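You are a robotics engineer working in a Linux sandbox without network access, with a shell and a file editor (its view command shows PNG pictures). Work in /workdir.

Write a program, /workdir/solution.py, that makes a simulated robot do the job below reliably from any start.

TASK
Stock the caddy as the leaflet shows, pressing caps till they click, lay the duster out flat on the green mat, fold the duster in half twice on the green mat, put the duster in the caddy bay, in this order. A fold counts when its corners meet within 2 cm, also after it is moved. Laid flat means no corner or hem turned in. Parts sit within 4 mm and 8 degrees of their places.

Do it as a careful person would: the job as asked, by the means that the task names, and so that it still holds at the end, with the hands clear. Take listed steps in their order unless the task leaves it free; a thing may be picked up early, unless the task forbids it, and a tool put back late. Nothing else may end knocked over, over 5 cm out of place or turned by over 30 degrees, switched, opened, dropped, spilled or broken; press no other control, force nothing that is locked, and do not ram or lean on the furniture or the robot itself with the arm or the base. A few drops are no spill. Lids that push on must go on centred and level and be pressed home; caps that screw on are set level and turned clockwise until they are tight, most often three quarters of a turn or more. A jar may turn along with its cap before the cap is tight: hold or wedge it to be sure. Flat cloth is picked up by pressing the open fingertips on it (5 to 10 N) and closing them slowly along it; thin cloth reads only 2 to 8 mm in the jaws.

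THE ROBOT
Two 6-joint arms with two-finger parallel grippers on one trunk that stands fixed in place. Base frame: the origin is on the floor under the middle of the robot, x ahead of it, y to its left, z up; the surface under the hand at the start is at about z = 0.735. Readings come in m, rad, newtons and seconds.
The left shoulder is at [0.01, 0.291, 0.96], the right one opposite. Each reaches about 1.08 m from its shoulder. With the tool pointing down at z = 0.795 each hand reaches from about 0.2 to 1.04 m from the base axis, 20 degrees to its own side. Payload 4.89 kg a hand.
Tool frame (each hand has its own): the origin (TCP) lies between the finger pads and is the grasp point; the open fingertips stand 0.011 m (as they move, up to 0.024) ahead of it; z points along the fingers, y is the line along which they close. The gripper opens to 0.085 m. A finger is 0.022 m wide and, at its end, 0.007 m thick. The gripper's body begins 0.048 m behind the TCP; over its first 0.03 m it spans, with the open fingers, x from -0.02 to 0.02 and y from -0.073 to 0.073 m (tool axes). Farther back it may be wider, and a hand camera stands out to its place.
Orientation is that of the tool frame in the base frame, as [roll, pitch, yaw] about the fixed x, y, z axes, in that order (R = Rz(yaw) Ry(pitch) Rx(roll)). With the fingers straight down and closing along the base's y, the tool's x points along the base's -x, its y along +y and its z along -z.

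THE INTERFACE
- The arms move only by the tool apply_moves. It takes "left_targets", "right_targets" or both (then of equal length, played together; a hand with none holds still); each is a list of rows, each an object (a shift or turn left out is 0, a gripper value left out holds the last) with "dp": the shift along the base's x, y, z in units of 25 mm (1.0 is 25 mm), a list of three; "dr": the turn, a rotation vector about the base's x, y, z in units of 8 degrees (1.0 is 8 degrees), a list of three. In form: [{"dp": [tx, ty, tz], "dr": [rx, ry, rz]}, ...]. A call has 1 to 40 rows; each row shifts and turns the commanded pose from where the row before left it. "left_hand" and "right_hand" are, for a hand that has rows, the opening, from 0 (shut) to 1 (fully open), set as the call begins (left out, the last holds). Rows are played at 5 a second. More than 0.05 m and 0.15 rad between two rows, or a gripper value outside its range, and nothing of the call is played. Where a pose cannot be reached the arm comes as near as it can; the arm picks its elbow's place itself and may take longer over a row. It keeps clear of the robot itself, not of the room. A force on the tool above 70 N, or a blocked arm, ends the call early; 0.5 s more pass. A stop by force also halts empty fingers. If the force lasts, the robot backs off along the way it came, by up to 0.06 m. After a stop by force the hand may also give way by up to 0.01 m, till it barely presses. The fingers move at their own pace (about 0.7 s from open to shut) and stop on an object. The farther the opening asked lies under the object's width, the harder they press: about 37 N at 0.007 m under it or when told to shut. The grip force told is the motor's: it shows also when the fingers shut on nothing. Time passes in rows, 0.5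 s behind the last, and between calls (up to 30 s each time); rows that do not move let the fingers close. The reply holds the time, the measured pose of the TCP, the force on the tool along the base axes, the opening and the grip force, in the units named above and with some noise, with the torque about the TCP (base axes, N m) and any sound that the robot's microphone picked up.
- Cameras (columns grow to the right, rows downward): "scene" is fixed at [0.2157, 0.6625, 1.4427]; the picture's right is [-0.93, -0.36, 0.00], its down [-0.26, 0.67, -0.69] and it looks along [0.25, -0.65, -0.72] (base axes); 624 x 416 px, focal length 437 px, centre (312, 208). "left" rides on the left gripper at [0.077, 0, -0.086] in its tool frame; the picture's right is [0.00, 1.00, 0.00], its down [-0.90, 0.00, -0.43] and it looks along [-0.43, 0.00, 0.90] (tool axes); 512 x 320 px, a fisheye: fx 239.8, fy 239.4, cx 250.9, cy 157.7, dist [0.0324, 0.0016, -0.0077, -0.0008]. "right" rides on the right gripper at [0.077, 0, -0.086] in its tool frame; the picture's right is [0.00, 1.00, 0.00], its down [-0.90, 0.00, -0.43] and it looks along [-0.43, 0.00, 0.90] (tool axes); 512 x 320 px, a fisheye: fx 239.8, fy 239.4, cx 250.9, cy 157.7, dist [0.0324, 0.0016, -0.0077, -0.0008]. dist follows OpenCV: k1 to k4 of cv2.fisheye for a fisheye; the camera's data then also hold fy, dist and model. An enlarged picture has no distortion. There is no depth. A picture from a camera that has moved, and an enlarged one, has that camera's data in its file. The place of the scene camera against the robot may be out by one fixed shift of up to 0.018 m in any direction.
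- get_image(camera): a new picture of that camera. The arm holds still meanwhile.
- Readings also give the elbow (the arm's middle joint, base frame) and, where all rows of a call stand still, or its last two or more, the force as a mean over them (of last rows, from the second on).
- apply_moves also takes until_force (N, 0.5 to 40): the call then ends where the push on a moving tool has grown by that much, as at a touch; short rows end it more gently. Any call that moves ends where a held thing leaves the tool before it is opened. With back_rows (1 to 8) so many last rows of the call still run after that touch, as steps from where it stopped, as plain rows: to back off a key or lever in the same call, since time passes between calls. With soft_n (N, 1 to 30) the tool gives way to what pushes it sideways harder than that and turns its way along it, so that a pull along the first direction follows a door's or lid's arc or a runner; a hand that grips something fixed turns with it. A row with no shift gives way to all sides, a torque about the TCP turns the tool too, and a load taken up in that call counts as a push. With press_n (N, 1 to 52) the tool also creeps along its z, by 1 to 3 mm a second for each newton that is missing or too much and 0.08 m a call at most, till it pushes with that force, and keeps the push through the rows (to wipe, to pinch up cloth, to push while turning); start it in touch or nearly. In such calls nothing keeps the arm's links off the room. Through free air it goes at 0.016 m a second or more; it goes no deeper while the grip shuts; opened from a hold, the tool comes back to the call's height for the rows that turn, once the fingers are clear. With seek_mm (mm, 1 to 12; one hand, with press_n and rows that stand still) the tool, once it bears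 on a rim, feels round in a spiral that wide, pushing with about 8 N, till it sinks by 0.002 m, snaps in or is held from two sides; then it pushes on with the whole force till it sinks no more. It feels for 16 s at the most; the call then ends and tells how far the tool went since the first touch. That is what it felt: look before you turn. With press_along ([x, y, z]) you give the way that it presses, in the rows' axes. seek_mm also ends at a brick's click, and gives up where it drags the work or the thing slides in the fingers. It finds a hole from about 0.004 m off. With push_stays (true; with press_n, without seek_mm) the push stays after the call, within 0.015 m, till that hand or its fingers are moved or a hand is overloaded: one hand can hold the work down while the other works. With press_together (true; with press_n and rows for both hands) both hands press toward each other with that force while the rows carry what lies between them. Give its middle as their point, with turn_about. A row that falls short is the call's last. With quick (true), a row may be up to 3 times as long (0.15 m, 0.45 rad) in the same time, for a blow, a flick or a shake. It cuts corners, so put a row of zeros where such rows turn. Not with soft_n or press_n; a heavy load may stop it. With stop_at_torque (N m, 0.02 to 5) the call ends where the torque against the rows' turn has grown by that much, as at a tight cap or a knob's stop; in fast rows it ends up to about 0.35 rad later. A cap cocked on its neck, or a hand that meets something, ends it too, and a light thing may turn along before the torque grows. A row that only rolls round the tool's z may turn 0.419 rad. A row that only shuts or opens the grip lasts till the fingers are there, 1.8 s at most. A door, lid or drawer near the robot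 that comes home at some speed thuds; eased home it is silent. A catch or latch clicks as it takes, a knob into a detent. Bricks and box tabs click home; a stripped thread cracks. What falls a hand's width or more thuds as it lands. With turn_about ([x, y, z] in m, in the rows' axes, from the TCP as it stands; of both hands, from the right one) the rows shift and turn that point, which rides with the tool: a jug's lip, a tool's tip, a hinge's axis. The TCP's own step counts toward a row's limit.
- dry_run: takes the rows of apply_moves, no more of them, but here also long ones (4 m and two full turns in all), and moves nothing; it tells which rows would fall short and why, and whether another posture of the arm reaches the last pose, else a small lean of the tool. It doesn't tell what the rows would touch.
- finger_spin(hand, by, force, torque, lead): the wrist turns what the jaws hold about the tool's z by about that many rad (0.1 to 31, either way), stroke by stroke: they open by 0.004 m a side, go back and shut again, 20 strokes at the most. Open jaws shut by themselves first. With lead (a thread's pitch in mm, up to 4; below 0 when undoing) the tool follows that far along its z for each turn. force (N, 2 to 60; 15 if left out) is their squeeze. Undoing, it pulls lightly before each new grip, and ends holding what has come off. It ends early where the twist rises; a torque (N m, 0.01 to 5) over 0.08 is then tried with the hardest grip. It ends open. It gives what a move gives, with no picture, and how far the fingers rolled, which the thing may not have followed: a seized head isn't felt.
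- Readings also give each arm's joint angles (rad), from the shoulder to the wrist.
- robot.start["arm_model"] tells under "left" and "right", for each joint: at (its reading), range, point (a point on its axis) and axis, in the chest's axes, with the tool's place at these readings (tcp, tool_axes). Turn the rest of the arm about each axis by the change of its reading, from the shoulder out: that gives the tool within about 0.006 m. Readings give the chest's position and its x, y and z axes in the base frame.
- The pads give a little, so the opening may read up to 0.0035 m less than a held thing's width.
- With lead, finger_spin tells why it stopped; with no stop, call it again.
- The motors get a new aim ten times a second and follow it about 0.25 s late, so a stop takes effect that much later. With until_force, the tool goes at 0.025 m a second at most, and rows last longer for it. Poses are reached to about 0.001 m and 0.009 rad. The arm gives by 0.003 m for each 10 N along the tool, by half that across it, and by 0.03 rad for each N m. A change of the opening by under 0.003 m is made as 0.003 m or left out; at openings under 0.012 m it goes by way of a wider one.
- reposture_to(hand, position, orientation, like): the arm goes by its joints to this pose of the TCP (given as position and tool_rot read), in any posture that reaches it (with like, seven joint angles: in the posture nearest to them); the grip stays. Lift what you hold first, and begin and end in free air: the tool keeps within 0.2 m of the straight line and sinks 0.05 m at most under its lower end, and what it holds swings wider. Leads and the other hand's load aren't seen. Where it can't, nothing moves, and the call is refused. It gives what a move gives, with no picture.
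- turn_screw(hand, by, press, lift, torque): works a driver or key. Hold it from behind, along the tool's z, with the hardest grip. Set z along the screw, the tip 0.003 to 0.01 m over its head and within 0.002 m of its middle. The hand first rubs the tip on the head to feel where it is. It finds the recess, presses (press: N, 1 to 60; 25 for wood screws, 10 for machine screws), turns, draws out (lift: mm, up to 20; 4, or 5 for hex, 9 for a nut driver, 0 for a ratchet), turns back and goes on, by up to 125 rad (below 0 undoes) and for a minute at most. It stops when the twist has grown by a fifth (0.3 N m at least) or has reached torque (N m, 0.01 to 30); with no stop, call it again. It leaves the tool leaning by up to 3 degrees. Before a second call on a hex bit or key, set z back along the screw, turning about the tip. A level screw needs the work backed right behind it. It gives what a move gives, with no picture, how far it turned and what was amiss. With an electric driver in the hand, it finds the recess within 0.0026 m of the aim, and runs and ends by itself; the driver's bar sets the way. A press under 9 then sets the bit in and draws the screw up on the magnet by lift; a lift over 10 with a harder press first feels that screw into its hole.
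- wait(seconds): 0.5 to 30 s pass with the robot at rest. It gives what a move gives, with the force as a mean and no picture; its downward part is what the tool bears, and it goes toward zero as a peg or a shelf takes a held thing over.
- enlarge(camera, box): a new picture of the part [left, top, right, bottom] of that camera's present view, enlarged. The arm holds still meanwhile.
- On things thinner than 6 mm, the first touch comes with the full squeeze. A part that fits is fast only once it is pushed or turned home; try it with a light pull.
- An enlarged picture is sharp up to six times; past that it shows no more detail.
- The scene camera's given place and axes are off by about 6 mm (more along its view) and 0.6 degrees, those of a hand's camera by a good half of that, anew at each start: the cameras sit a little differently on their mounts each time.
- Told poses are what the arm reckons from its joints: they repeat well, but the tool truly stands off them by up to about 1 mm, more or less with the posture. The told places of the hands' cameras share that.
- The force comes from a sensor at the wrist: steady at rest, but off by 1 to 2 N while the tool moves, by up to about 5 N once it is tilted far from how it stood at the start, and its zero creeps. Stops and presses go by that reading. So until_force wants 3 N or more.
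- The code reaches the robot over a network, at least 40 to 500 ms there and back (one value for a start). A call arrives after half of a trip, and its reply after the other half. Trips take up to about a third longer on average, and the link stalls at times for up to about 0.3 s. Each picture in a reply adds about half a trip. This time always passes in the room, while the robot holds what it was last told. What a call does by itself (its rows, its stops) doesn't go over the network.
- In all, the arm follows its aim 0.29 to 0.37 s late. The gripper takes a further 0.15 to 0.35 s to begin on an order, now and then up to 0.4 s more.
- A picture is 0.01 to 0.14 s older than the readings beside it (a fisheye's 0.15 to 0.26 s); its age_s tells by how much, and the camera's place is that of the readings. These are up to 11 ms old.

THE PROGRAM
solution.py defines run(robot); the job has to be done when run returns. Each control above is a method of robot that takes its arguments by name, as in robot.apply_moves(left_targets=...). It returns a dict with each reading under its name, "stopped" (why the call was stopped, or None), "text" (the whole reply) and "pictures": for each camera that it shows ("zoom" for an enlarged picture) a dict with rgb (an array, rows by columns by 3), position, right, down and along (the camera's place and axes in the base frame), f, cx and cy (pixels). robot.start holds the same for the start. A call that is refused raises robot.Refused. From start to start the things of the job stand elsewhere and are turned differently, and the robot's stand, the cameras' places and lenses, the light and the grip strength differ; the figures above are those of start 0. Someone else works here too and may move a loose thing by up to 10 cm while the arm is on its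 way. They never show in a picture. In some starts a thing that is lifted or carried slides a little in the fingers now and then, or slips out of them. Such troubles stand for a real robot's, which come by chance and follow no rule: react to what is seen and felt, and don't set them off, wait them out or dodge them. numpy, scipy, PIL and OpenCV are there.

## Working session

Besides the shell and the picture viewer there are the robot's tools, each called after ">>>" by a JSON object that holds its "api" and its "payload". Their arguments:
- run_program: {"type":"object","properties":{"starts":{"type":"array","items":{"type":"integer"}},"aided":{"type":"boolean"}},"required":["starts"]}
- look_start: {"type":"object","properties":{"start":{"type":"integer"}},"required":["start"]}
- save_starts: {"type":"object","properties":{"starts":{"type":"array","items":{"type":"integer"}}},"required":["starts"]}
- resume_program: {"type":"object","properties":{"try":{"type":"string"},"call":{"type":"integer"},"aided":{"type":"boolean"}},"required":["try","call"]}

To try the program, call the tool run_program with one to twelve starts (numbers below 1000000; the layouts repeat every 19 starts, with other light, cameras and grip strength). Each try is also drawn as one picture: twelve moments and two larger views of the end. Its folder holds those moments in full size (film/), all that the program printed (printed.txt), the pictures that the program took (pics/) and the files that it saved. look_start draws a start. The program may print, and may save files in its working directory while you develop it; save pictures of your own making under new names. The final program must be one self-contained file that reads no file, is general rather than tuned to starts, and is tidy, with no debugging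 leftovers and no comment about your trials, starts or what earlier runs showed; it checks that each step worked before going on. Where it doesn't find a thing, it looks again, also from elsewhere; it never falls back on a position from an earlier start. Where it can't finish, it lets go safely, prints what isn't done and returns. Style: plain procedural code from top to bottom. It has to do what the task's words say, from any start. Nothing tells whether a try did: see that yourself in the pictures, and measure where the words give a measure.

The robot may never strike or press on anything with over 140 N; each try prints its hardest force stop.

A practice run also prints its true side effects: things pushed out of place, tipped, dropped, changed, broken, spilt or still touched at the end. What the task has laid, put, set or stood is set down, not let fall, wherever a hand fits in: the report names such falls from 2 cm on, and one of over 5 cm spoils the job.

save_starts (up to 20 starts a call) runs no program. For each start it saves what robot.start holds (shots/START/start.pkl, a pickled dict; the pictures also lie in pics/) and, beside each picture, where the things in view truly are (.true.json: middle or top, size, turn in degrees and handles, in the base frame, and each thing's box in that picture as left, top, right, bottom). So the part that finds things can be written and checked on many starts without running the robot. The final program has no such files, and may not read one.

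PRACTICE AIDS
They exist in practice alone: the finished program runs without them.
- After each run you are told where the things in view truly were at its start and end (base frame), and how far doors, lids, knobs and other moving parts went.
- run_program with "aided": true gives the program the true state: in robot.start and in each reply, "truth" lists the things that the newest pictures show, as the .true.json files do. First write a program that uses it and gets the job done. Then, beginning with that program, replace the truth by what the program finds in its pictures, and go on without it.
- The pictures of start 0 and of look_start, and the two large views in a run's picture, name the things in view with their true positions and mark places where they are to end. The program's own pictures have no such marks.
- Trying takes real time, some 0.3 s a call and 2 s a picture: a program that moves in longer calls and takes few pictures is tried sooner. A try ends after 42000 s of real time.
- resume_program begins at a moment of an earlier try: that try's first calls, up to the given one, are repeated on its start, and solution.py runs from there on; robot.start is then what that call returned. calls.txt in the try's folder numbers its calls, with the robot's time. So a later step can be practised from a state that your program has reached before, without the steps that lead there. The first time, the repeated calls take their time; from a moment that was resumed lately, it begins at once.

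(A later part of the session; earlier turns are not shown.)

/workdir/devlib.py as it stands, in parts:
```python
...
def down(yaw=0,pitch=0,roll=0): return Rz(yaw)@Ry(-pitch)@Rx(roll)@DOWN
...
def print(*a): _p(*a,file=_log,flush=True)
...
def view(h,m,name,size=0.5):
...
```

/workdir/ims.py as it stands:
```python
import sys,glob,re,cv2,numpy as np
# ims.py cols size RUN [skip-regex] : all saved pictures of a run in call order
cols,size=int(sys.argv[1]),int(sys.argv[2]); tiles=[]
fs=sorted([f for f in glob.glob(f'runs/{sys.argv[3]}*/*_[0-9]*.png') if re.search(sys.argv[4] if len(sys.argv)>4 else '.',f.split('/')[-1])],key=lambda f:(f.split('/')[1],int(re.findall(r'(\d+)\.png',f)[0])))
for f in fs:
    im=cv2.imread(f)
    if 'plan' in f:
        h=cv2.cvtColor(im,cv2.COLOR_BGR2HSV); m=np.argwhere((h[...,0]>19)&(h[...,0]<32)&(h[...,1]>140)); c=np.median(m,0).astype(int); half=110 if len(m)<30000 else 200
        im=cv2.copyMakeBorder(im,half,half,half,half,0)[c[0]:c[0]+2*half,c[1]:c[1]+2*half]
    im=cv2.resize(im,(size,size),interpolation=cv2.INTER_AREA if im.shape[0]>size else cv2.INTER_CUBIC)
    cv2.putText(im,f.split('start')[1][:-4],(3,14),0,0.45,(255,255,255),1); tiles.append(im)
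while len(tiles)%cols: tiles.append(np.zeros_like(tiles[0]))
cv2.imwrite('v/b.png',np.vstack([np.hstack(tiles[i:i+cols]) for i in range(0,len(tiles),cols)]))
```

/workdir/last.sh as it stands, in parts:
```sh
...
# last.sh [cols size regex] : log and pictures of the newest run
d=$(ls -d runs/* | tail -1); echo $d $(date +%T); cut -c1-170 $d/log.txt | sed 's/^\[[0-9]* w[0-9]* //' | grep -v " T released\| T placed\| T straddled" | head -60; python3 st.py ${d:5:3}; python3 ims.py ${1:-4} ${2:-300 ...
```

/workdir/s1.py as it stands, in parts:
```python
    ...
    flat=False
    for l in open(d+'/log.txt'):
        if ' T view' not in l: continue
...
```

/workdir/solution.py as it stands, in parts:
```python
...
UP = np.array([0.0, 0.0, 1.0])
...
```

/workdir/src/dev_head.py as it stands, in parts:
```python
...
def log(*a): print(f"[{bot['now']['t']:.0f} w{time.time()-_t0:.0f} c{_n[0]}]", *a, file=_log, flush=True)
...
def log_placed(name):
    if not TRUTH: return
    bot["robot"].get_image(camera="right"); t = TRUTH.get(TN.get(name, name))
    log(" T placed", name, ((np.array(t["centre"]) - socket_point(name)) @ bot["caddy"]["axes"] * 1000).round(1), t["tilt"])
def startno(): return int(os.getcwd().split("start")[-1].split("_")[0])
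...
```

View /workdir/v/b.png

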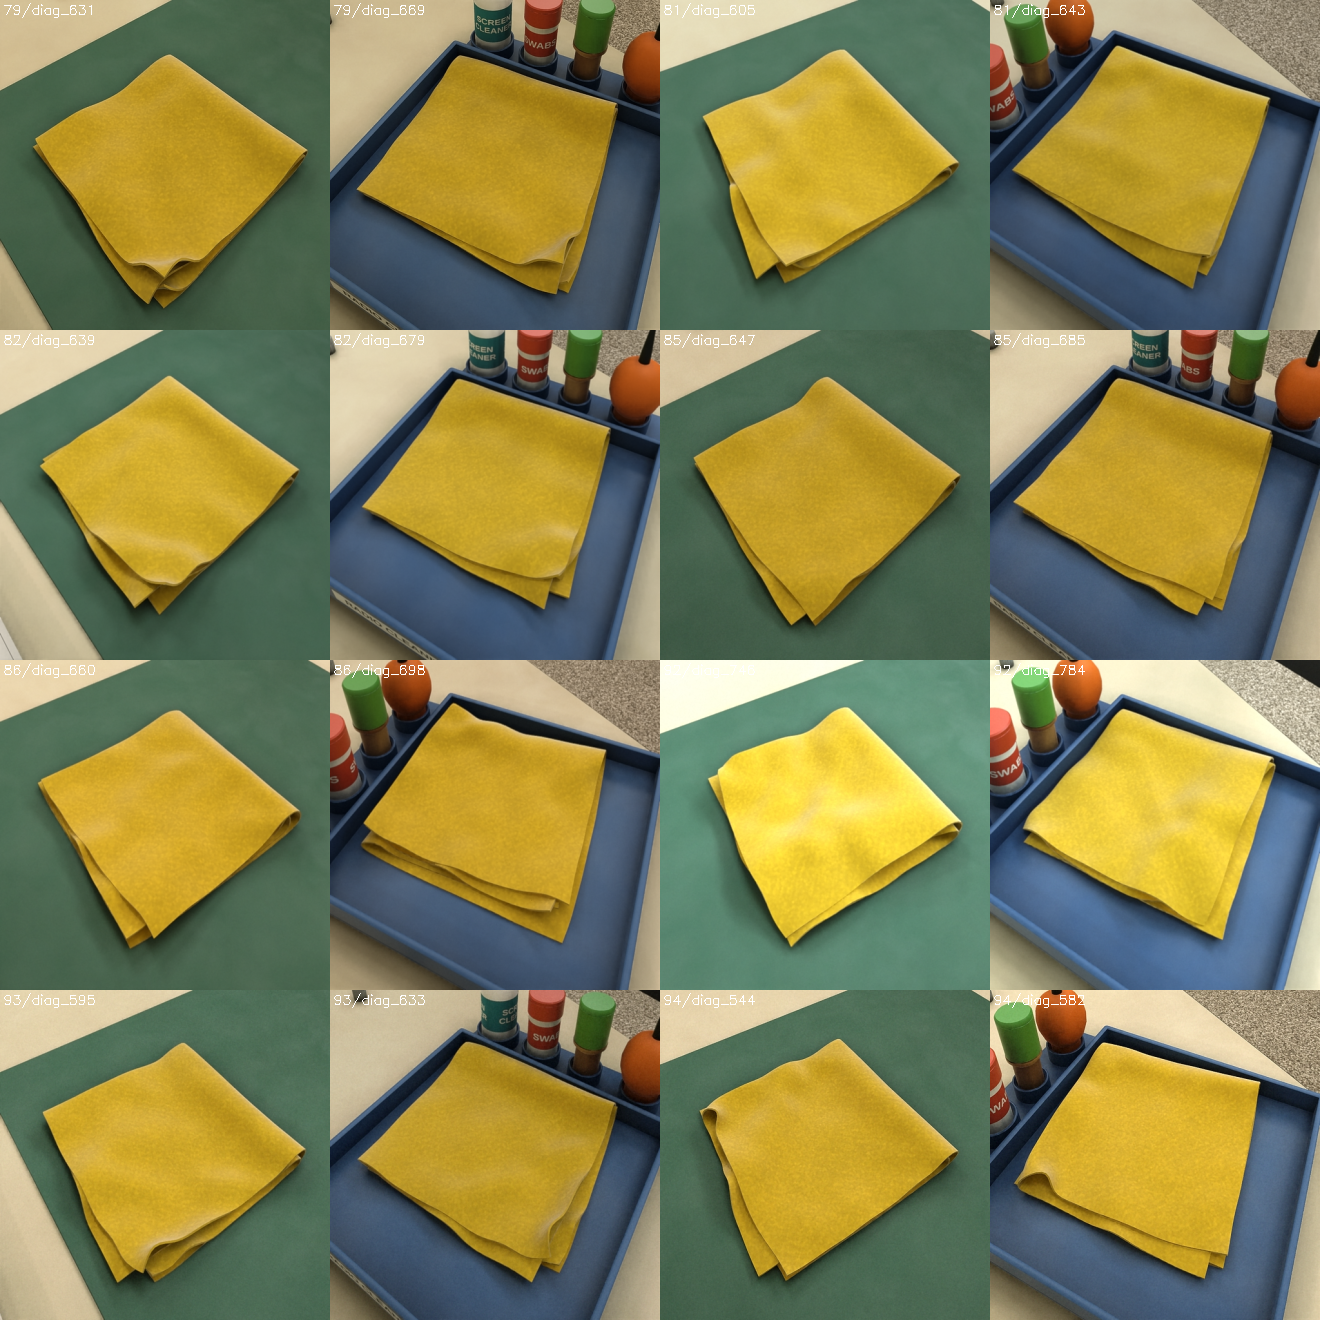

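```bash
cd /workdir && cat > f3.py <<'E'
# f3.py RUN.. : corners (FB,FT,NT,NB) of every packet in the packet's axes; best common shift
import sys,glob,re,numpy as np,itertools
D=[]
for d in sorted(sum([glob.glob(f'runs/{a}*') for a in sys.argv[1:]],[])):
    order=None
    for l in open(d+'/log.txt'):
        if ' T view' in l: view=np.array(eval(l[l.index('[['):]))
        if 'folded? 0' in l: flat=view
        if '] strip' in l:
            far=np.argsort(-view[:,0]); f=sorted(far[:2],key=lambda i:-flat[i,1]); n=sorted(far[2:],key=lambda i:flat[i,1]); 
            # the half that lay left in the flat state ends up on top?
            order=[f[1],f[0],n[1],n[0]]; so=np.r_[view[order[2],:2]-view[order[3],:2],view[order[1],:2]-view[order[0],:2]]; sz=view[order,2]-738
        if 'OFF packet' in l and order:
            k=np.array(eval(l[l.index('[['):l.index(']]')+2]))[order].astype(float); k[:,:2]-=k[:2,:2].mean(0); D.append((d[5:],k,so,sz))
def sp(k,dim): return max(np.linalg.norm((a-b)[:dim]) for a,b in itertools.combinations(k,2))
def adj(k,dim): return max(np.linalg.norm((k[i]-k[i-1])[:dim]) for i in range(4))
for n,k,so,sz in D: print(n,' '.join('(%3d,%3d,%2d)'%tuple(c) for c in k),'xy %d 3D %d adj %d %d'%(sp(k,2),sp(k,3),adj(k,2),adj(k,3)),'strip',so,sz)
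for dx in (0,-3,-6,-9):
    print(dx,[ '%d: %.1f/%.1f'%(dy,np.mean([sp(k+np.outer([0,0,1,1],[dx,dy,0]),2) for _,k,_,_ in D]),max(sp(k+np.outer([0,0,1,1],[dx,dy,0]),2) for _,k,_,_ in D)) for dy in (-2,0,2,4,6)])
E
python3 f3.py 081
```

```text
081_start79 (  2,  2, 0) ( -2, -2,14) (  8, -3, 7) ( -2, -2,25) xy 11 3D 25 adj 11 25 strip [12  0 -6 -9] [ 0 19 20  3]
081_start79 (  0,  1, 0) (  0, -1,12) (  7, -6, 7) ( -3, -6,22) xy 10 3D 23 adj 10 23 strip [12  0 -6 -9] [ 0 19 20  3]
081_start81 (  3,  3, 0) ( -3, -3,10) ( 17, -6, 7) (  1,  2,18) xy 21 3D 21 adj 21 21 strip [ -2   1 -12  -8] [ 0 11  6  0]
081_start81 (  3,  2, 0) ( -3, -2,10) ( 14, -4, 2) ( -1,  0,17) xy 17 3D 21 adj 17 21 strip [ -2   1 -12  -8] [ 0 11  6  0]
081_start82 (  5,  4, 0) ( -5, -4, 1) ( 18, -3,17) ( -2,  1,27) xy 23 3D 28 adj 23 28 strip [ -6  -1 -12 -13] [ 5 13 10  0]
081_start82 (  4,  3, 1) ( -4, -3, 0) ( 18, -8, 6) (  2, -5,19) xy 23 3D 24 adj 23 24 strip [ -6  -1 -12 -13] [ 5 13 10  0]
081_start85 (  2,  1, 0) ( -2, -1, 2) ( 13, -6, 3) (  3,  0, 6) xy 16 3D 16 adj 16 16 strip [  1   1 -10  -4] [ 0  4 13 11]
081_start85 (  2,  1, 0) ( -2, -1, 2) ( 13,-11, 6) (  4, -6,10) xy 18 3D 19 adj 18 19 strip [  1   1 -10  -4] [ 0  4 13 11]
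081_start86 (  2,  4, 0) ( -2, -4, 9) (  3,  2,12) ( -9, 10,13) xy 15 3D 18 adj 15 18 strip [-8 -2 -9 -6] [ 0 10  0  0]
081_start86 (  7,  3, 0) ( -7, -3, 9) (  0, -7,15) ( -9,  2,12) xy 17 3D 20 adj 17 20 strip [-8 -2 -9 -6] [ 0 10  0  0]
081_start92 ( -3, -6, 0) (  3,  6, 3) ( -8,-14, 8) (  4,  0, 5) xy 23 3D 24 adj 23 24 strip [14 -1  8 12] [1 6 7 0]
081_start92 ( -2,  0, 0) (  2,  0, 1) (-12,-17, 0) (  0,-11, 1) xy 22 3D 22 adj 22 22 strip [14 -1  8 12] [1 6 7 0]
081_start93 (  0,  1, 0) (  0, -1, 7) ( 18,-10, 4) (  6, -3,15) xy 21 3D 21 adj 20 20 strip [-2  1 -2 -3] [ 0  9 10  8]
081_start93 (  0,  0, 0) (  0,  0, 6) ( 15,-11, 7) (  1, -6,16) xy 19 3D 20 adj 19 19 strip [-2  1 -2 -3] [ 0  9 10  8]
081_start94 (  0, -1, 0) (  0,  1, 1) ( 13, -9, 3) (  0,  2,10) xy 17 3D 18 adj 17 18 strip [ 0  0 -1  0] [ 0 14  2  0]
081_start94 (  0,  0, 0) (  0,  0, 2) ( 10, -8, 4) ( -3,  1,10) xy 17 3D 18 adj 17 18 strip [ 0  0 -1  0] [ 0 14  2  0]
0 ['-2: 19.2/25.5', '0: 18.5/23.7', '2: 18.1/23.2', '4: 17.9/23.5', '6: 17.9/24.0']
-3 ['-2: 18.2/26.9', '0: 17.7/25.2', '2: 17.3/23.6', '4: 17.1/22.0', '6: 17.0/22.4']
-6 ['-2: 18.3/28.6', '0: 17.7/27.0', '2: 17.3/25.6', '4: 17.1/24.4', '6: 17.0/23.9']
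-9 ['-2: 18.8/30.5', '0: 18.3/29.2', '2: 18.0/28.0', '4: 17.9/26.9', '6: 17.8/26.5']
```

```bash
cd /workdir
python3 - <<'E'
import glob,numpy as np
for d in sorted(glob.glob('runs/081*')+glob.glob('runs/066*')):
    last=None
    for l in open(d+'/log.txt'):
        if ' T view' in l: view=np.array(eval(l[l.index('[['):]))
        if 'folded? 0' in l: flat=view; f0=l.split('share')[1].strip()
        if 'folded? 1' in l and view[:,0].ptp()>250 if hasattr(np.ndarray,'ptp') and 0 else 'folded? 1' in l and np.ptp(view[:,0])>250 and flat is not last:
            last=flat
            far=np.argsort(-view[:,0]); f=sorted(far[:2],key=lambda i:-flat[i,1]); n=sorted(far[2:],key=lambda i:flat[i,1]); o=[f[1],f[0],n[1],n[0]]
            print(d[5:],[int(i) for i in o],'flat z',flat[o,2]-738,'strip z',view[o,2]-738,'near',view[o[2],:2]-view[o[3],:2],'far',view[o[1],:2]-view[o[0],:2],l.split('share')[1].strip().replace('. ',' ').replace('  ',' '))
E
```

```text
066_start34 [3, 0, 1, 2] flat z [7 6 0 1] strip z [ 0 14  2  0] near [2 0] far [-1 -3] 0.5 [-1 0 0 1.] [4 1 1 6.] -4 4
066_start34 [3, 0, 1, 2] flat z [6 2 7 0] strip z [ 0  6 10  5] near [13 -8] far [-2  0] 0.5 [-4 1 -1 1.] [1 1 0 6.] -4 3
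066_start38 [1, 0, 3, 2] flat z [17  0  5  0] strip z [0 5 9 4] near [ 5 -2] far [8 1] 0.5 [-1 1 0 1.] [5 1 2 5.] -4 4
066_start39 [2, 3, 0, 1] flat z [7 7 7 0] strip z [ 0 17 12 10] near [-1 -3] far [-11  -3] 0.5 [ 0 1 -0 3.] [ 5 1 1 11.] -4 7
066_start40 [2, 3, 0, 1] flat z [ 0 12  6  0] strip z [ 4 15  4  0] near [-3 -2] far [-7 -3] 0.5 [-1 -1 -1 2.] [6 1 1 5.] -4 4
066_start41 [2, 3, 0, 1] flat z [7 0 6 2] strip z [2 0 6 0] near [-5 -2] far [-3 26] 0.49 [-2 2 -3 -2.] [ 4 1 1 14.] -3 10
066_start61 [3, 0, 1, 2] flat z [ 5 11  4  0] strip z [ 2 22 27 18] near [10 16] far [4 6] 0.5 [-2 2 -2 3.] [8 1 0 6.] -3 6
066_start65 [1, 2, 3, 0] flat z [9 0 0 0] strip z [ 0  8  9 15] near [-3 10] far [3 2] 0.5 [-0 0 -1 1.] [0 1 4 8.] -3 5
066_start68 [0, 1, 2, 3] flat z [ 9  8  0 19] strip z [0 9 2 0] near [ 1 -1] far [0 0] 0.5 [-1 -1 -2 1.] [0 0 6 5.] -4 4
066_start68 [1, 2, 3, 0] flat z [ 9  0 17  1] strip z [ 0  0 19  0] near [25  2] far [26 10] 0.5 [-3 1 3 9.] [ 1 9 5 22.] -3 16
066_start70 [2, 1, 0, 3] flat z [13 10  0  4] strip z [ 0 15  1  0] near [-1  0] far [ 1 -4] 0.5 [-1 1 -1 -1.] [3 1 1 8.] -5 5
081_start79 [0, 3, 2, 1] flat z [ 2 16 14  6] strip z [ 0 19 20  3] near [12  0] far [-6 -9] 0.49 [-4 3 -2 3.] [7 2 7.] -1 5
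081_start81 [2, 1, 0, 3] flat z [4 8 4 9] strip z [ 0 11  6  0] near [-2  1] far [-12  -8] 0.49 [-2 -0 -2 1.] [2 6 4.] -4 5
081_start82 [2, 1, 0, 3] flat z [ 0 10  0  9] strip z [ 5 13 10  0] near [-6 -1] far [-12 -13] 0.49 [-5 3 -4 3.] [4 0 4.] -4 4
081_start83 [3, 2, 1, 0] flat z [0 0 8 0] strip z [ 0  1 15  0] near [0 8] far [-2  1] 0.49 [-3 2 1 1.] [1 4 3.] -3 3
081_start85 [2, 1, 0, 3] flat z [0 0 4 0] strip z [ 0  4 13 11] near [1 1] far [-10  -4] 0.49 [-3 3 -2 0.] [5 0 4.] -2 4
081_start86 [2, 3, 0, 1] flat z [2 6 0 0] strip z [ 0 10  0  0] near [-8 -2] far [-9 -6] 0.5 [-3 1 -1 5.] [1 5 5.] -3 4
081_start92 [3, 0, 1, 2] flat z [3 0 5 0] strip z [1 6 7 0] near [14 -1] far [ 8 12] 0.5 [-5 6 4 7.] [1 7 6.] -2 5
081_start93 [2, 3, 0, 1] flat z [8 7 0 6] strip z [ 0  9 10  8] near [-2  1] far [-2 -3] 0.5 [-3 2 -1 3.] [1 8 3.] -2 5
081_start94 [0, 1, 2, 3] flat z [ 6 11  0 10] strip z [ 0 14  2  0] near [0 0] far [-1  0] 0.5 [-4 3 1 2.] [1 4 4.] -2 3
```

```bash
cd /workdir && cat > s2.py <<'E'
# s2.py RUN.. : flat diagonals and strip offsets by mesh class
import glob,sys,numpy as np
for d in sorted(sum([glob.glob(f'runs/{a}*') for a in sys.argv[1:]],[])):
    last=flat=None
    for l in open(d+'/log.txt'):
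        if ' T view' in l: view=np.array(eval(l[l.index('[['):]))
        if 'folded? 0' in l: flat=view
        if '] pinched' in l: p=l.split('pinched')[1].split(']')[1]
        if '] strip' in l and flat is not None:
            far=np.argsort(-view[:,0]); f=sorted(far[:2],key=lambda i:-flat[i,1]); n=sorted(far[2:],key=lambda i:flat[i,1]); o=[f[1],f[0],n[1],n[0]]
            k=flat[o,:2]; L=lambda a,b:round(np.linalg.norm(k[a]-k[b]))
            print(d[5:],'AB'[o[0]%2],'diag FB-NT',L(0,2),'FT-NB',L(1,3),'sides',L(0,1),L(1,2),L(2,3),L(3,0),'near',view[o[2],:2]-view[o[3],:2],'far',view[o[1],:2]-view[o[0],:2],'z',view[o,2]-738,' '.join(l.split('strip')[1].replace('.','').split()))
E
python3 s2.py 081 071; python3 - <<'E'
import glob,re,cv2,numpy as np
T=[]
for d in sorted(glob.glob('/workdir/runs/081*')):
    for l in open(d+'/log.txt'):
        if '] strip' in l:
            n=re.search(r' c(\d+)\]',l)[1]; im=cv2.imread(f'{d}/plan_{n}.png')[120:480,185:405]
            g=im[...,2].astype(float); g=np.clip(128+5*(g-np.median(g[100:260,70:150])),0,255).astype(np.uint8)
            g=cv2.resize(g,None,fx=1.3,fy=1.3,interpolation=cv2.INTER_CUBIC); cv2.putText(g,d[-2:],(3,14),0,0.5,255,1); T.append(g)
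T.append(T[0]*0)
cv2.imwrite('/workdir/v/b.png',np.vstack([np.hstack(T[:5]),np.hstack(T[5:10])]))
E
```

```text
081_start79 A diag FB-NT 396 FT-NB 402 sides 286 269 282 291 near [12  0] far [-6 -9] z [ 0 19 20  3] [-150 146 0] [149 149 0] [-127 2 24]
081_start81 A diag FB-NT 418 FT-NB 393 sides 280 287 288 293 near [-2  1] far [-12  -8] z [ 0 11  6  0] [-149 146 0] [148 147 0] [-127 3 22]
081_start82 A diag FB-NT 415 FT-NB 400 sides 285 288 292 288 near [-6 -1] far [-12 -13] z [ 5 13 10  0] [-148 145 0] [151 149 0] [-125 0 23]
081_start83 B diag FB-NT 415 FT-NB 408 sides 295 294 281 296 near [0 8] far [-2  1] z [ 0  1 15  0] [-146 146 0] [150 148 0] [-127 3 23]
081_start85 A diag FB-NT 416 FT-NB 408 sides 291 286 291 297 near [1 1] far [-10  -4] z [ 0  4 13 11] [-149 146 0] [148 149 0] [-126 1 22]
081_start86 A diag FB-NT 417 FT-NB 408 sides 287 292 291 296 near [-8 -2] far [-9 -6] z [ 0 10  0  0] [-153 146 0] [149 148 0] [-128 2 23]
081_start92 B diag FB-NT 399 FT-NB 417 sides 291 286 288 290 near [14 -1] far [ 8 12] z [1 6 7 0] [-148 146 0] [155 151 0] [-126 6 23]
081_start93 A diag FB-NT 406 FT-NB 402 sides 290 289 284 279 near [-2  1] far [-2 -3] z [ 0  9 10  8] [-147 147 0] [152 149 0] [-126 1 22]
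081_start94 A diag FB-NT 411 FT-NB 415 sides 292 294 290 292 near [0 0] far [-1  0] z [ 0 14  2  0] [-145 146 0] [153 149 0] [-127 2 22]
```

View /workdir/v/b.png

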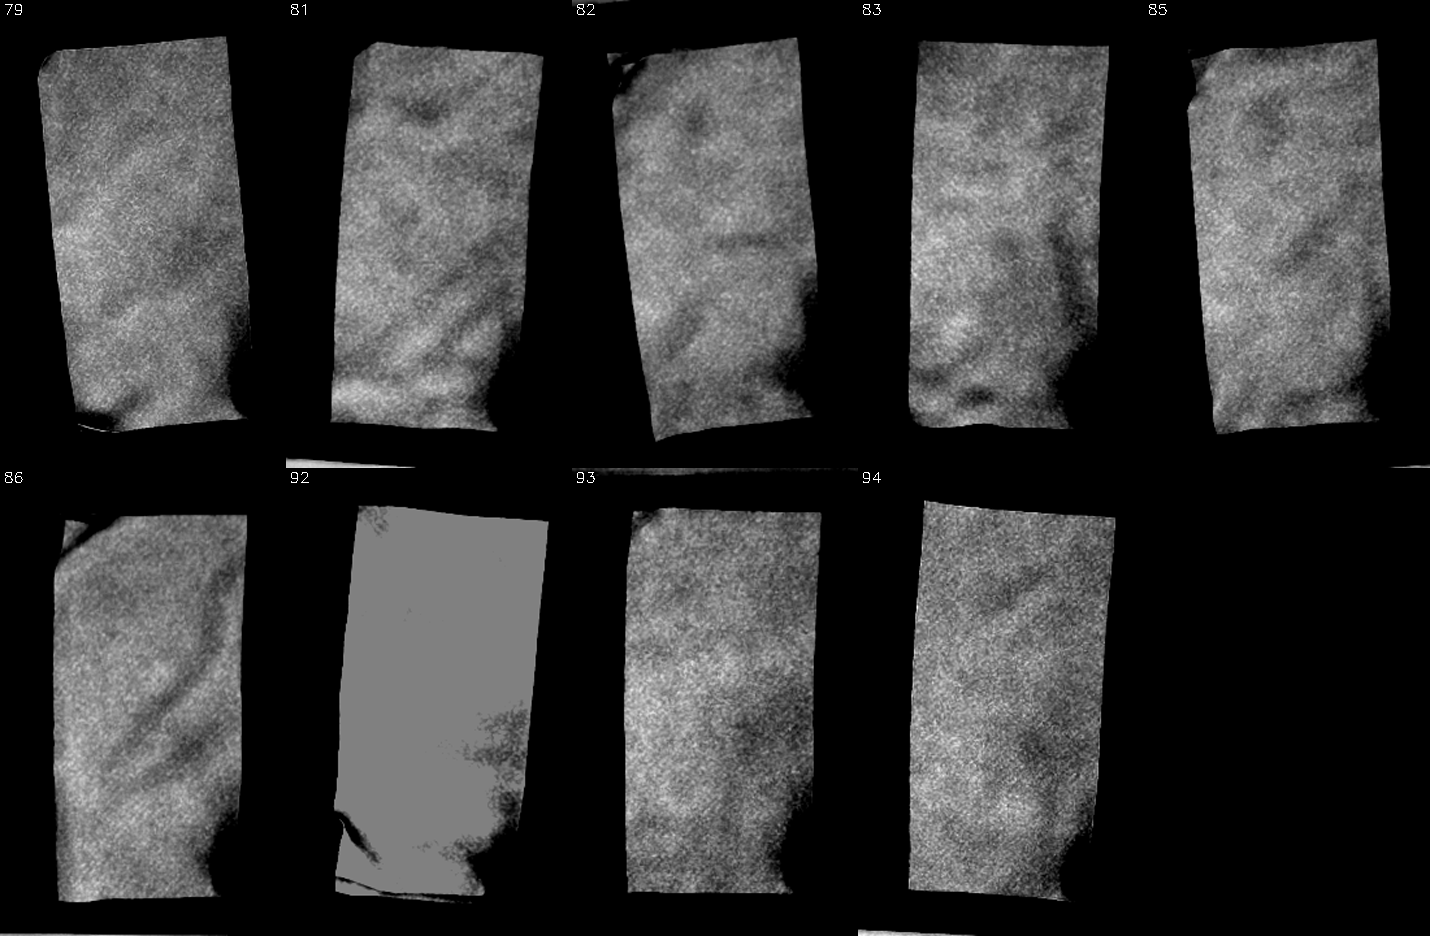

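```bash
cd /workdir && cat > s3.py <<'E'
# s3.py RUN.. : per corner, z and pull-in over the views of the nearly flat duster
import glob,sys,re,numpy as np
for d in sorted(sum([glob.glob(f'runs/{a}*') for a in sys.argv[1:]],[])):
    out=[]; 
    for l in open(d+'/log.txt'):
        if ' T view' in l: view=np.array(eval(l[l.index('[['):]))
        if '] corner' in l: w=l.split('] ')[1].split(); out.append(w[1][0].upper()+w[3][0]+str(round(float(w[2])*1e3)))
        if '] edge lay' in l: out=[l.split()[5]]
        if 'folded? 0' in l and float(l.split('share')[1].split()[0])>0.9:
            c=view[:,:2]-view[:,:2].mean(0); o=np.argsort(np.arctan2(c[:,1],c[:,0])); o=o[[2,1,3,0]]
            if len(out)<2: out.append(''.join('uc'[i%2] for i in o))
            out.append('['+' '.join(str(z) for z in view[o,2]-738)+']')
        if 'folded? 1' in l and len(out)>2: print(d[5:],' '.join(out)); out=[]
E
echo "order: far-left far-right near-left near-right"; python3 s3.py 081 066
```

```text
order: far-left far-right near-left near-right
066_start34 flip uccu [6 8 0 1] Rd10 [6 8 0 1] Rd10 [6 7 0 1]
066_start34 flip uccu [2 10 10 0] Rd12 Rd10 Ld8 [2 8 8 0] Rd6 Rd9 Ld9 [2 6 7 0]
066_start38 flip uccu [0 14 8 0] Ld9 Rw19 [0 18 6 0] Rd6 Rd10 Ld5 [0 17 5 0]
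066_start39 flip cuuc [9 7 7 0] Rd7 Ld10 [8 7 7 0] Ld10 [7 7 7 0]
066_start40 flip cuuc [18 0 6 0] Rd9 Lw16 [12 0 6 0]
066_start41 flip cuuc [9 7 6 3] Rd7 Ld13 [6 7 6 2] Ld14 [0 7 6 2]
066_start61 flip uccu [11 15 4 0] Rw24 [11 6 4 0] Rd15 [11 5 4 0]
066_start65 flip uccu [0 8 0 0] Rd10 Ld10 [0 8 0 0] Ld5 Rw11 [0 9 0 0]
066_start68 flip cuuc [9 9 0 21] Rd10 Ld10 Ld6 [7 9 0 21] Ld10 Rw12 [8 9 0 19]
066_start68 flip uccu [0 10 11 1] Rd10 Lw14 [0 9 17 1] Rd11 Lw11 [0 9 17 1]
066_start70 flip cuuc [9 13 0 3] Rd10 Lw12 [10 13 0 4]
081_start79 flip cuuc [12 2 19 19] Rd7 Ld9 Lw19 [16 2 13 8] Rd8 Ld9 Ld5 [16 2 14 6]
081_start81 flip cuuc [9 4 4 11] Rd9 Ld9 [8 4 4 9]
081_start82 flip cuuc [22 0 0 10] Rd11 Rd7 Lw23 [23 0 0 9] Ld7 [10 0 0 9]
081_start83 flip uccu [0 0 10 0] Rd5 Ld10 [0 0 8 0] Ld9 [0 0 8 0]
081_start85 flip cuuc [4 0 4 0] Rd7 Ld16 [0 0 4 0] Rd6 Ld10 [0 0 4 0]
081_start86 same cuuc [17 2 0 0] Ld12 Ld5 [8 2 0 0] Ld11 [6 2 0 0]
081_start92 flip uccu [0 16 7 0] Ld13 Rw24 [0 7 5 0] Rd9 Ld10 [0 3 5 0]
081_start93 flip cuuc [16 8 1 15] Lw23 [10 8 0 16] Rd6 Ld15 [7 8 0 6]
081_start94 flip cuuc [28 15 0 10] Rd6 Lw31 [11 6 0 10]
```

```bash
cd /workdir
d=$(ls -d runs/071*); grep -n "def crimp" -A16 $d/solution.py; tail -22 $d/solution.py | cut -c1-200; head -14 $d/log.txt | cut -c1-200; ls $d; cat src/m_fold.py
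```

```text
1887:def crimp(hand, tip, out, lack, to):
1888-    if touch_down(hand, grip_across(tip - 0.026 * out, out, -SIDE[hand] * 0.6, 0.785), 0.04):
1889-        stay([hand], 2, press_n=5)
1890-        for width in (*np.linspace(0.04, to, 4)[1:], 0.03, 0.04 + lack):
1891-            stay([hand], 1, {hand: width}, press_n=5)
1892-        move({hand: raised(here(hand), 0.79)}, step=0.008)
1893-        move({hand: raised(here(hand), 0.88)})
1894-def side(rim):
1895-    park("right"); mid = rim.mean(0); c = max(frame_of(rim), key=lambda c: c.sum())
1896-    log_picture("side", np.rot90(look_from("left", at_height(c + 0.4 * (mid - c), 0.745), 0.42, -1.57, 0.9, field=0.42)["rgb"], 2))
1897-def run(robot):
1898-    try:
1899-        robot = setup(robot); PEEK[0] = True; set_down()
1900-        rim = view_duster(mat_point(0.0, 0.0), 0.55); folded(rim, 0)
1901-        frame = frame_of(rim); outs = unit(frame - frame.mean(0))
1902-        for k in np.flatnonzero(outs[:, 0] > 0):
1903-            hand = "left" if outs[k, 1] > 0 else "right"; park(OTHER[hand])
def side(rim):
    park("right"); mid = rim.mean(0); c = max(frame_of(rim), key=lambda c: c.sum())
    log_picture("side", np.rot90(look_from("left", at_height(c + 0.4 * (mid - c), 0.745), 0.42, -1.57, 0.9, field=0.42)["rgb"], 2))
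def run(robot):
    try:
        robot = setup(robot); PEEK[0] = True; set_down()
        rim = view_duster(mat_point(0.0, 0.0), 0.55); folded(rim, 0)
        frame = frame_of(rim); outs = unit(frame - frame.mean(0))
        for k in np.flatnonzero(outs[:, 0] > 0):
            hand = "left" if outs[k, 1] > 0 else "right"; park(OTHER[hand])
            tip = at_height(rim[np.argmax(rim @ outs[k])], MAT_TOP)
            crimp(hand, tip, at_height(outs[k], 0.0), 0.004, 0.016); log_truth("crimped", None); offs("crimped")
        rim = view_duster(mat_point(0.0, 0.0), 0.55); folded(rim, 0); log("READY")
        if fold_once(rim):
            log("READY"); fold_again()
        set_down()
        rim = view_duster(mat_point(0.04, -0.03, MAT_TOP + 0.008), 0.55); offs("packet"); side(rim); log("READY")
        if folded(rim, 2):
            drag_into_bay(rim, 0); set_down()
            rim = view_duster(at_height(bot["caddy"]["place"], MAT_TOP + 0.012), 0.42); offs("bay"); folded(rim, 2)
    except Exception:
        log("FAILED", traceback.format_exc()[-600:])
[850 w2170 c7]  T view 0.99 0.75 [[359, 332, 744], [387, 47, 738], [678, 75, 738], [646, 354, 750]]
[850 w2170 c7] folded? 0 share 0.99 [-6. -2.  1.  1.] [5. 7. 6. 4.] -2 6
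[872 w2208 c19]  T crimped 0.97 0.75 [[363, 328, 745], [390, 48, 738], [681, 72, 738], [647, 350, 750]]
[872 w2208 c20]  OFF crimped 408 [[39, 199, 7], [-195, 43, 0], [-36, -202, 0], [193, -40, 12]] 0.75
[892 w2250 c32]  T crimped 0.97 0.748 [[366, 331, 745], [390, 48, 738], [682, 71, 738], [646, 349, 743]]
[892 w2250 c33]  OFF crimped 409 [[203, -8, 7], [10, 200, 0], [-206, 3, 0], [-7, -195, 5]] 0.748
[899 w2256 c38]  T view 0.97 0.748 [[366, 331, 745], [390, 48, 738], [682, 71, 738], [646, 349, 743]]
[899 w2256 c38] folded? 0 share 0.99 [-4. -1.  1.  2.] [ 4.  7.  7. 16.] -1 11
[899 w2256 c38] READY
[924 w2336 c49] pinched ['right', 'left'] [0.0023, 0.0029] [0.7655, 0.7649]
[940 w2407 c55] READY
[946 w2433 c60]  T view 0.51 0.757 [[369, 215, 741], [381, 219, 738], [676, 231, 738], [654, 237, 743]]
[946 w2433 c60] folded? 1 share 0.5 [-4.  2.  1. 13.] [ 5.  1. 20.] -2 17
[963 w2454 c68]  T view 0.52 0.752 [[369, 215, 742], [381, 219, 738], [676, 231, 738], [654, 237, 743]]
calls.txt
film
film.png
log.txt
pics
plan_007.png
plan_038.png
plan_060.png
plan_068.png
printed.txt
side_073.png
solution.py
views
def side(rim):
    park("right"); mid = rim.mean(0); c = max(frame_of(rim), key=lambda c: c.sum())
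    log_picture("side", np.rot90(look_from("left", at_height(mid + [0, 0.05], 0.745), 0.42, -1.57, 1.0, field=0.48)["rgb"], 2))
    log_picture("diag", np.rot90(look_from("left", at_height(mid, 0.745), 0.33, -2.2, 0.62, field=0.7)["rgb"], 2))
def run(robot):
    try:
        robot = setup(robot); PEEK[0] = True
        if holds_cloth("right") or fold_once(view_duster(mat_point(0.0, 0.0), 0.55)):
            log("READY"); fold_again()
        set_down()
        rim = view_duster(mat_point(0.04, -0.03, MAT_TOP + 0.008), 0.55); offs("packet"); side(rim); log("READY")
        if folded(rim, 2) and 0:
            drag_into_bay(rim, 0); set_down()
            rim = view_duster(at_height(bot["caddy"]["place"], MAT_TOP + 0.012), 0.42); offs("bay"); folded(rim, 2)
    except Exception:
        log("FAILED", traceback.format_exc()[-600:])
```

```bash
cd /workdir && cat > f4.py <<'E'
# f4.py RUN.. : NT-NB (x,y,normal) through fold 2, in the final frame; and pair middle vs far frame corner
import glob,sys,re,numpy as np
for d in sorted(sum([glob.glob(f'runs/{a}*') for a in sys.argv[1:]],[])):
    o=None; out=[]; yaw=0
    for l in open(d+'/log.txt'):
        if '] mat ' in l: yaw=np.radians((float(l.split()[-1])+45)%90-45)
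        R=np.array([[np.cos(yaw),-np.sin(yaw),0],[np.sin(yaw),np.cos(yaw),0],[0,0,1]])
        if '  T ' in l and '[[' in l: view=np.array(eval(l[l.index('[['):]))@R
        if 'folded? 0' in l: flat=view
        if '] strip' in l:
            far=np.argsort(-view[:,0]); f=sorted(far[:2],key=lambda i:-flat[i,1]); n=sorted(far[2:],key=lambda i:flat[i,1]); o=[f[1],f[0],n[1],n[0]]
            out=['AB'[o[0]%2],'strip',((view[o[2]]-view[o[3]])*[-1,1,1]).round().astype(int)]
        if o and (' T stood' in l or ' T straddled' in l):
            v=view[o[2]]-view[o[3]]; out+=[l.split()[4][:5],(np.array([[-.5,.5,.707],[-.5,.5,-.707],[.707,.707,0]])@v).round().astype(int)]
            if 'stood' in l: out+=['z',(view[o[2:],2]-view[o[0],2]).round().astype(int)]
        if o and ' T placed' in l: out+=['placed',(view[o[2]]-view[o[3]]).round().astype(int)]
        if o and 'folded? 2' in l:
            print(d[5:],*out,'end',(view[o[2]]-view[o[3]]).round().astype(int),'NT-FB',(view[o[2]]-view[o[0]]).round().astype(int)[:2],'NB-FB',(view[o[3]]-view[o[0]]).round().astype(int)); o=None
E
python3 f4.py 081 | sed -E 's/ +/ /g; s/\[ /[/g'; python3 ims.py 6 250 081 'peek_(61[0-9]|62[0-9]|58[0-9]|59[0-9]|60[0-9]|56[0-9]|57[0-9]|51[0-9]|52[0-9]|71[0-9]|72[0-9]|79[0-9]|63[0-9]|64[0-9])'
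```

```text
081_start79 A strip [-12 -1 17] stood [-2 -11 25] z [10 4] strad [6 -6 1] placed [15 -14 -4] end [11 -1 -18] NT-FB [6 -6] NB-FB [-5 -5 25]
081_start81 A strip [2 1 6] stood [11 -5 10] z [14 3] strad [10 -4 2] placed [11 -5 -1] end [16 -8 -11] NT-FB [14 -9] NB-FB [-2 -1 18]
081_start82 A strip [6 0 10] stood [10 -3 3] z [15 6] strad [17 -5 6] placed [18 -2 6] end [20 -5 -10] NT-FB [12 -7] NB-FB [-7 -2 27]
081_start85 A strip [-1 1 2] stood [2 3 2] z [18 19] strad [6 -4 0] placed [3 -5 4] end [10 -7 -3] NT-FB [10 -8] NB-FB [1 -1 6]
081_start86 A strip [8 -2 0] stood [5 -4 -9] z [12 6] strad [10 -5 -2] placed [5 -9 8] end [13 -9 -1] NT-FB [1 -2] NB-FB [-12 7 13]
081_start92 B strip [-14 0 7] stood [-4 -20 13] z [23 12] strad [-13 -21 1] placed [-9 -23 -11] end [-12 -15 3] NT-FB [-5 -8] NB-FB [6 8 5]
081_start93 A strip [2 1 2] stood [10 -6 7] z [19 8] strad [5 -3 -1] placed [9 -6 1] end [12 -8 -11] NT-FB [18 -12] NB-FB [6 -4 15]
081_start94 A strip [0 0 2] stood [10 -7 10] z [15 3] strad [6 -5 2] placed [6 -9 2] end [13 -11 -7] NT-FB [12 -8] NB-FB [0 3 10]
```

View /workdir/v/b.png

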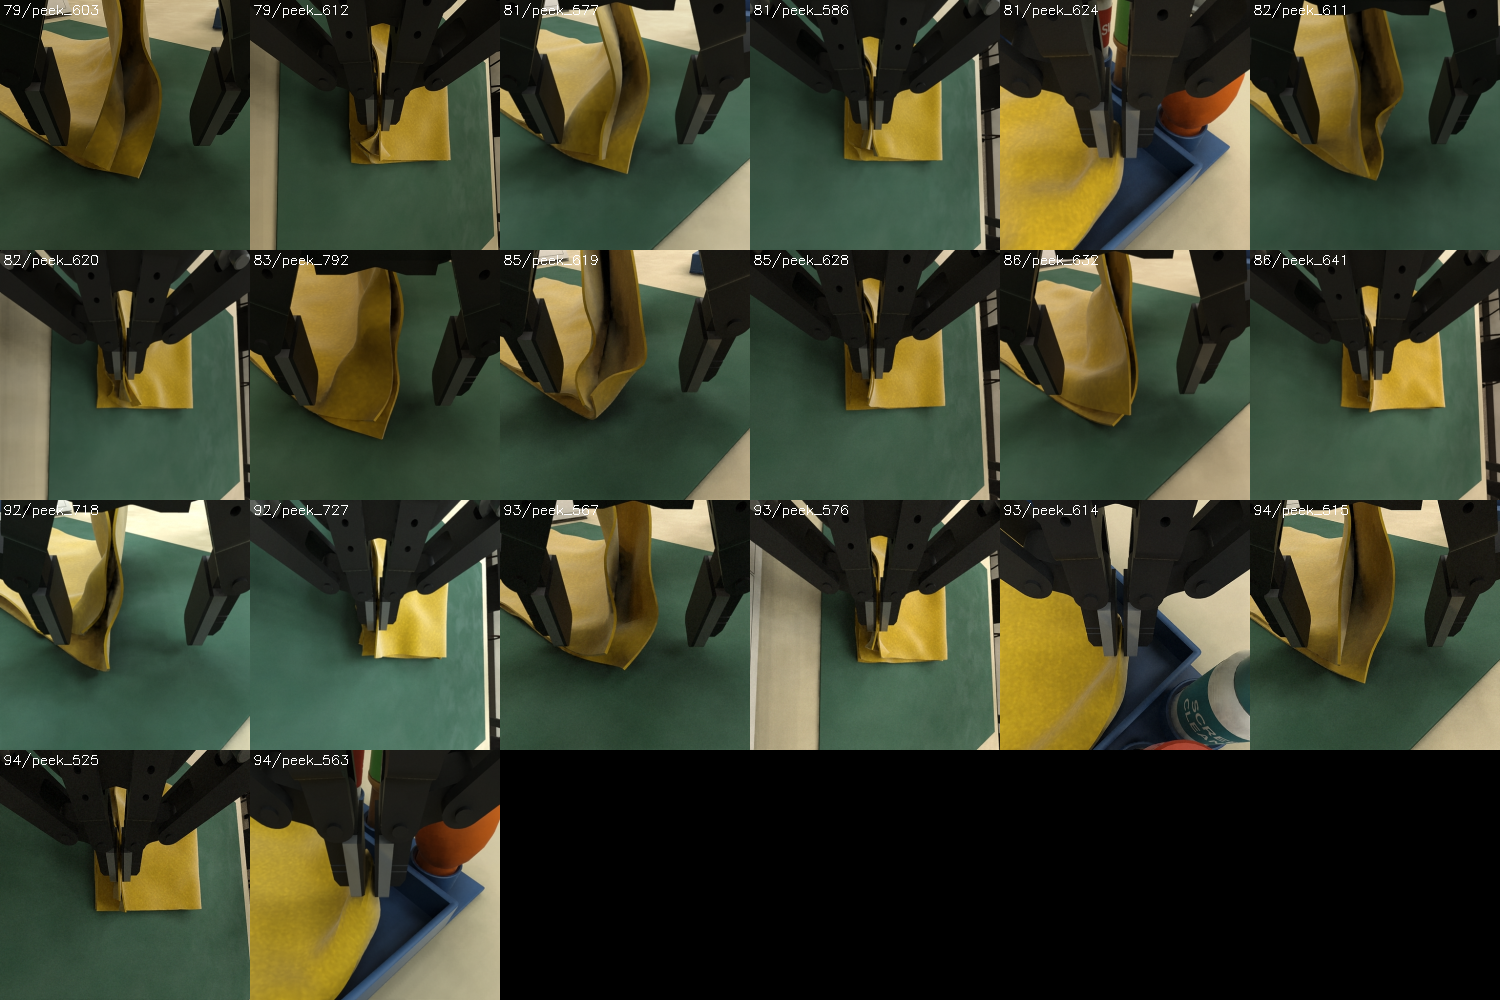

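```bash
cd /workdir && python3 - <<'E'
import glob,re,numpy as np
for r in ('063','064','065','067','072','073','074','075','076','077','078','079','080'):
  for d in glob.glob(f'runs/{r}*'):
    out=[]; o=None
    for l in open(d+'/log.txt'):
        if '  T ' in l and '[[' in l:
            view=np.array(eval(l[l.index('[['):])); tag=l.split()[4]
            if tag in('stood','straddled'):
                if o is None: o=[0,1] if 'start40' in d else list(np.argsort(view[:,0])[:2])
                v=view[o[0]]-view[o[1]]; out+=[tag[:5],(np.array([[-.5,.5,.707],[-.5,.5,-.707],[.707,.707,0]])@v).round().astype(int).tolist()]
                if tag=='stood': out+=['z',(view[o,2]-view[:,2].min()).tolist(),'top',l.split()[6]]
            elif o and tag in('placed','view') and np.ptp(view[:,0])<80: out+=[tag,(view[o[0]]-view[o[1]]).tolist()]
    print(d[5:],*out[:16])
E
grep -h "^X = " runs/07[5-9]*/solution.py runs/080*/solution.py | cut -c1-220
```

```text
063_start0 stood [-4, 11, -9] z [0, 11] top 0.847 strad [-1, 11, -11] placed [-6, 6, 10] view [0, 5, 8]
064_start0 stood [-2, 12, -8] z [0, 10] top 0.848 strad [-2, 12, -10] placed [-12, 10, 2] view [-4, 7, 13] view [-8, -10, 7]
065_start0 stood [-2, 12, -8] z [0, 10] top 0.848 strad [-2, 13, -11] placed [-5, 10, 4] view [0, 3, 7]
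067_start0 stood [-3, 13, -8] z [0, 11] top 0.847 strad [-2, 12, -10] placed [-11, 8, 3] view [-2, 1, 4]
072_start40 stood [4, -4, -1] z [5, 0] top 0.834 strad [4, -3, -1] view [64, 189, -11]
073_start40 stood [9, -6, 4] z [10, 0] top 0.846 strad [8, -1, 5] placed [7, -5, 4] view [21, -13, 4]
074_start40
075_start40 stood [8, -5, 4] z [9, 0] top 0.846 strad [9, -1, 6] placed [26, -10, -1] view [32, -27, -13]
076_start40 stood [8, -5, 4] z [9, 0] top 0.846 strad [7, 0, 5] placed [15, -5, 1] view [24, -25, -12]
077_start40 stood [8, -5, 4] z [9, 0] top 0.846 strad [8, -1, 4] placed [31, -2, -1] view [13, -15, -8]
078_start40 stood [8, -5, 4] z [9, 0] top 0.846 strad [8, -1, 4] placed [13, -8, 8] view [16, -7, -1]
079_start40 stood [10, -6, 13] z [12, 1] top 0.855 strad [8, -4, 3] placed [6, -6, 3] view [14, -10, -3]
080_start40 stood [11, -6, 9] z [12, 0] top 0.852 strad [9, -5, 1] placed [10, -6, 1] view [13, -8, -5]
X = {"put": (0.048, 0.028), "take": (0.05, 0.016), "taut": 0.011}
X = {"put": (0.038, 0.022), "take": (0.038, 0.011), "taut": 0.011}
X = {"put": (0.038, 0.024), "take": (0.038, 0.011), "taut": 0.011, "skew": 0.45}
X = {"put": 0.034, "take": (0.038, 0.011), "taut": 0.011, "course": lambda r: (
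X = {"put": 0.036, "take": (0.036, 0.015), "taut": 0.021, "course": lambda r: (
X = {"put": 0.033, "take": (0.038, 0.014), "taut": 0.018, "course": lambda r: (
```

```bash
cd /workdir && cat plans.py; python3 plans.py 7 215 081_start88 081_start90 081_start76
```

```text
import sys,glob,re,cv2,numpy as np
# plans.py cols size RUN[:from-to] ... -> v/b.png : cropped plan views
cols,size=int(sys.argv[1]),int(sys.argv[2]); tiles=[]
for a in sys.argv[3:]:
    r,_,rg=a.partition(':'); lo,hi=(map(int,rg.split('-')) if rg else (0,99999))
    fs=sorted(glob.glob(f'runs/{r}/plan_*.png'),key=lambda f:int(re.findall(r'(\d+)\.png',f)[0]))
    for f in fs:
        n=int(re.findall(r'(\d+)\.png',f)[0])
        if not lo<=n<=hi: continue
        im=cv2.resize(cv2.imread(f)[70:530,70:530],(size,size),interpolation=cv2.INTER_AREA)
        cv2.putText(im,f"{r.split('start')[1]}:{n}",(3,14),0,0.5,(255,255,255),1); tiles.append(im)
while len(tiles)%cols: tiles.append(np.zeros_like(tiles[0]))
cv2.imwrite('v/b.png',np.vstack([np.hstack(tiles[i:i+cols]) for i in range(0,len(tiles),cols)]))
```

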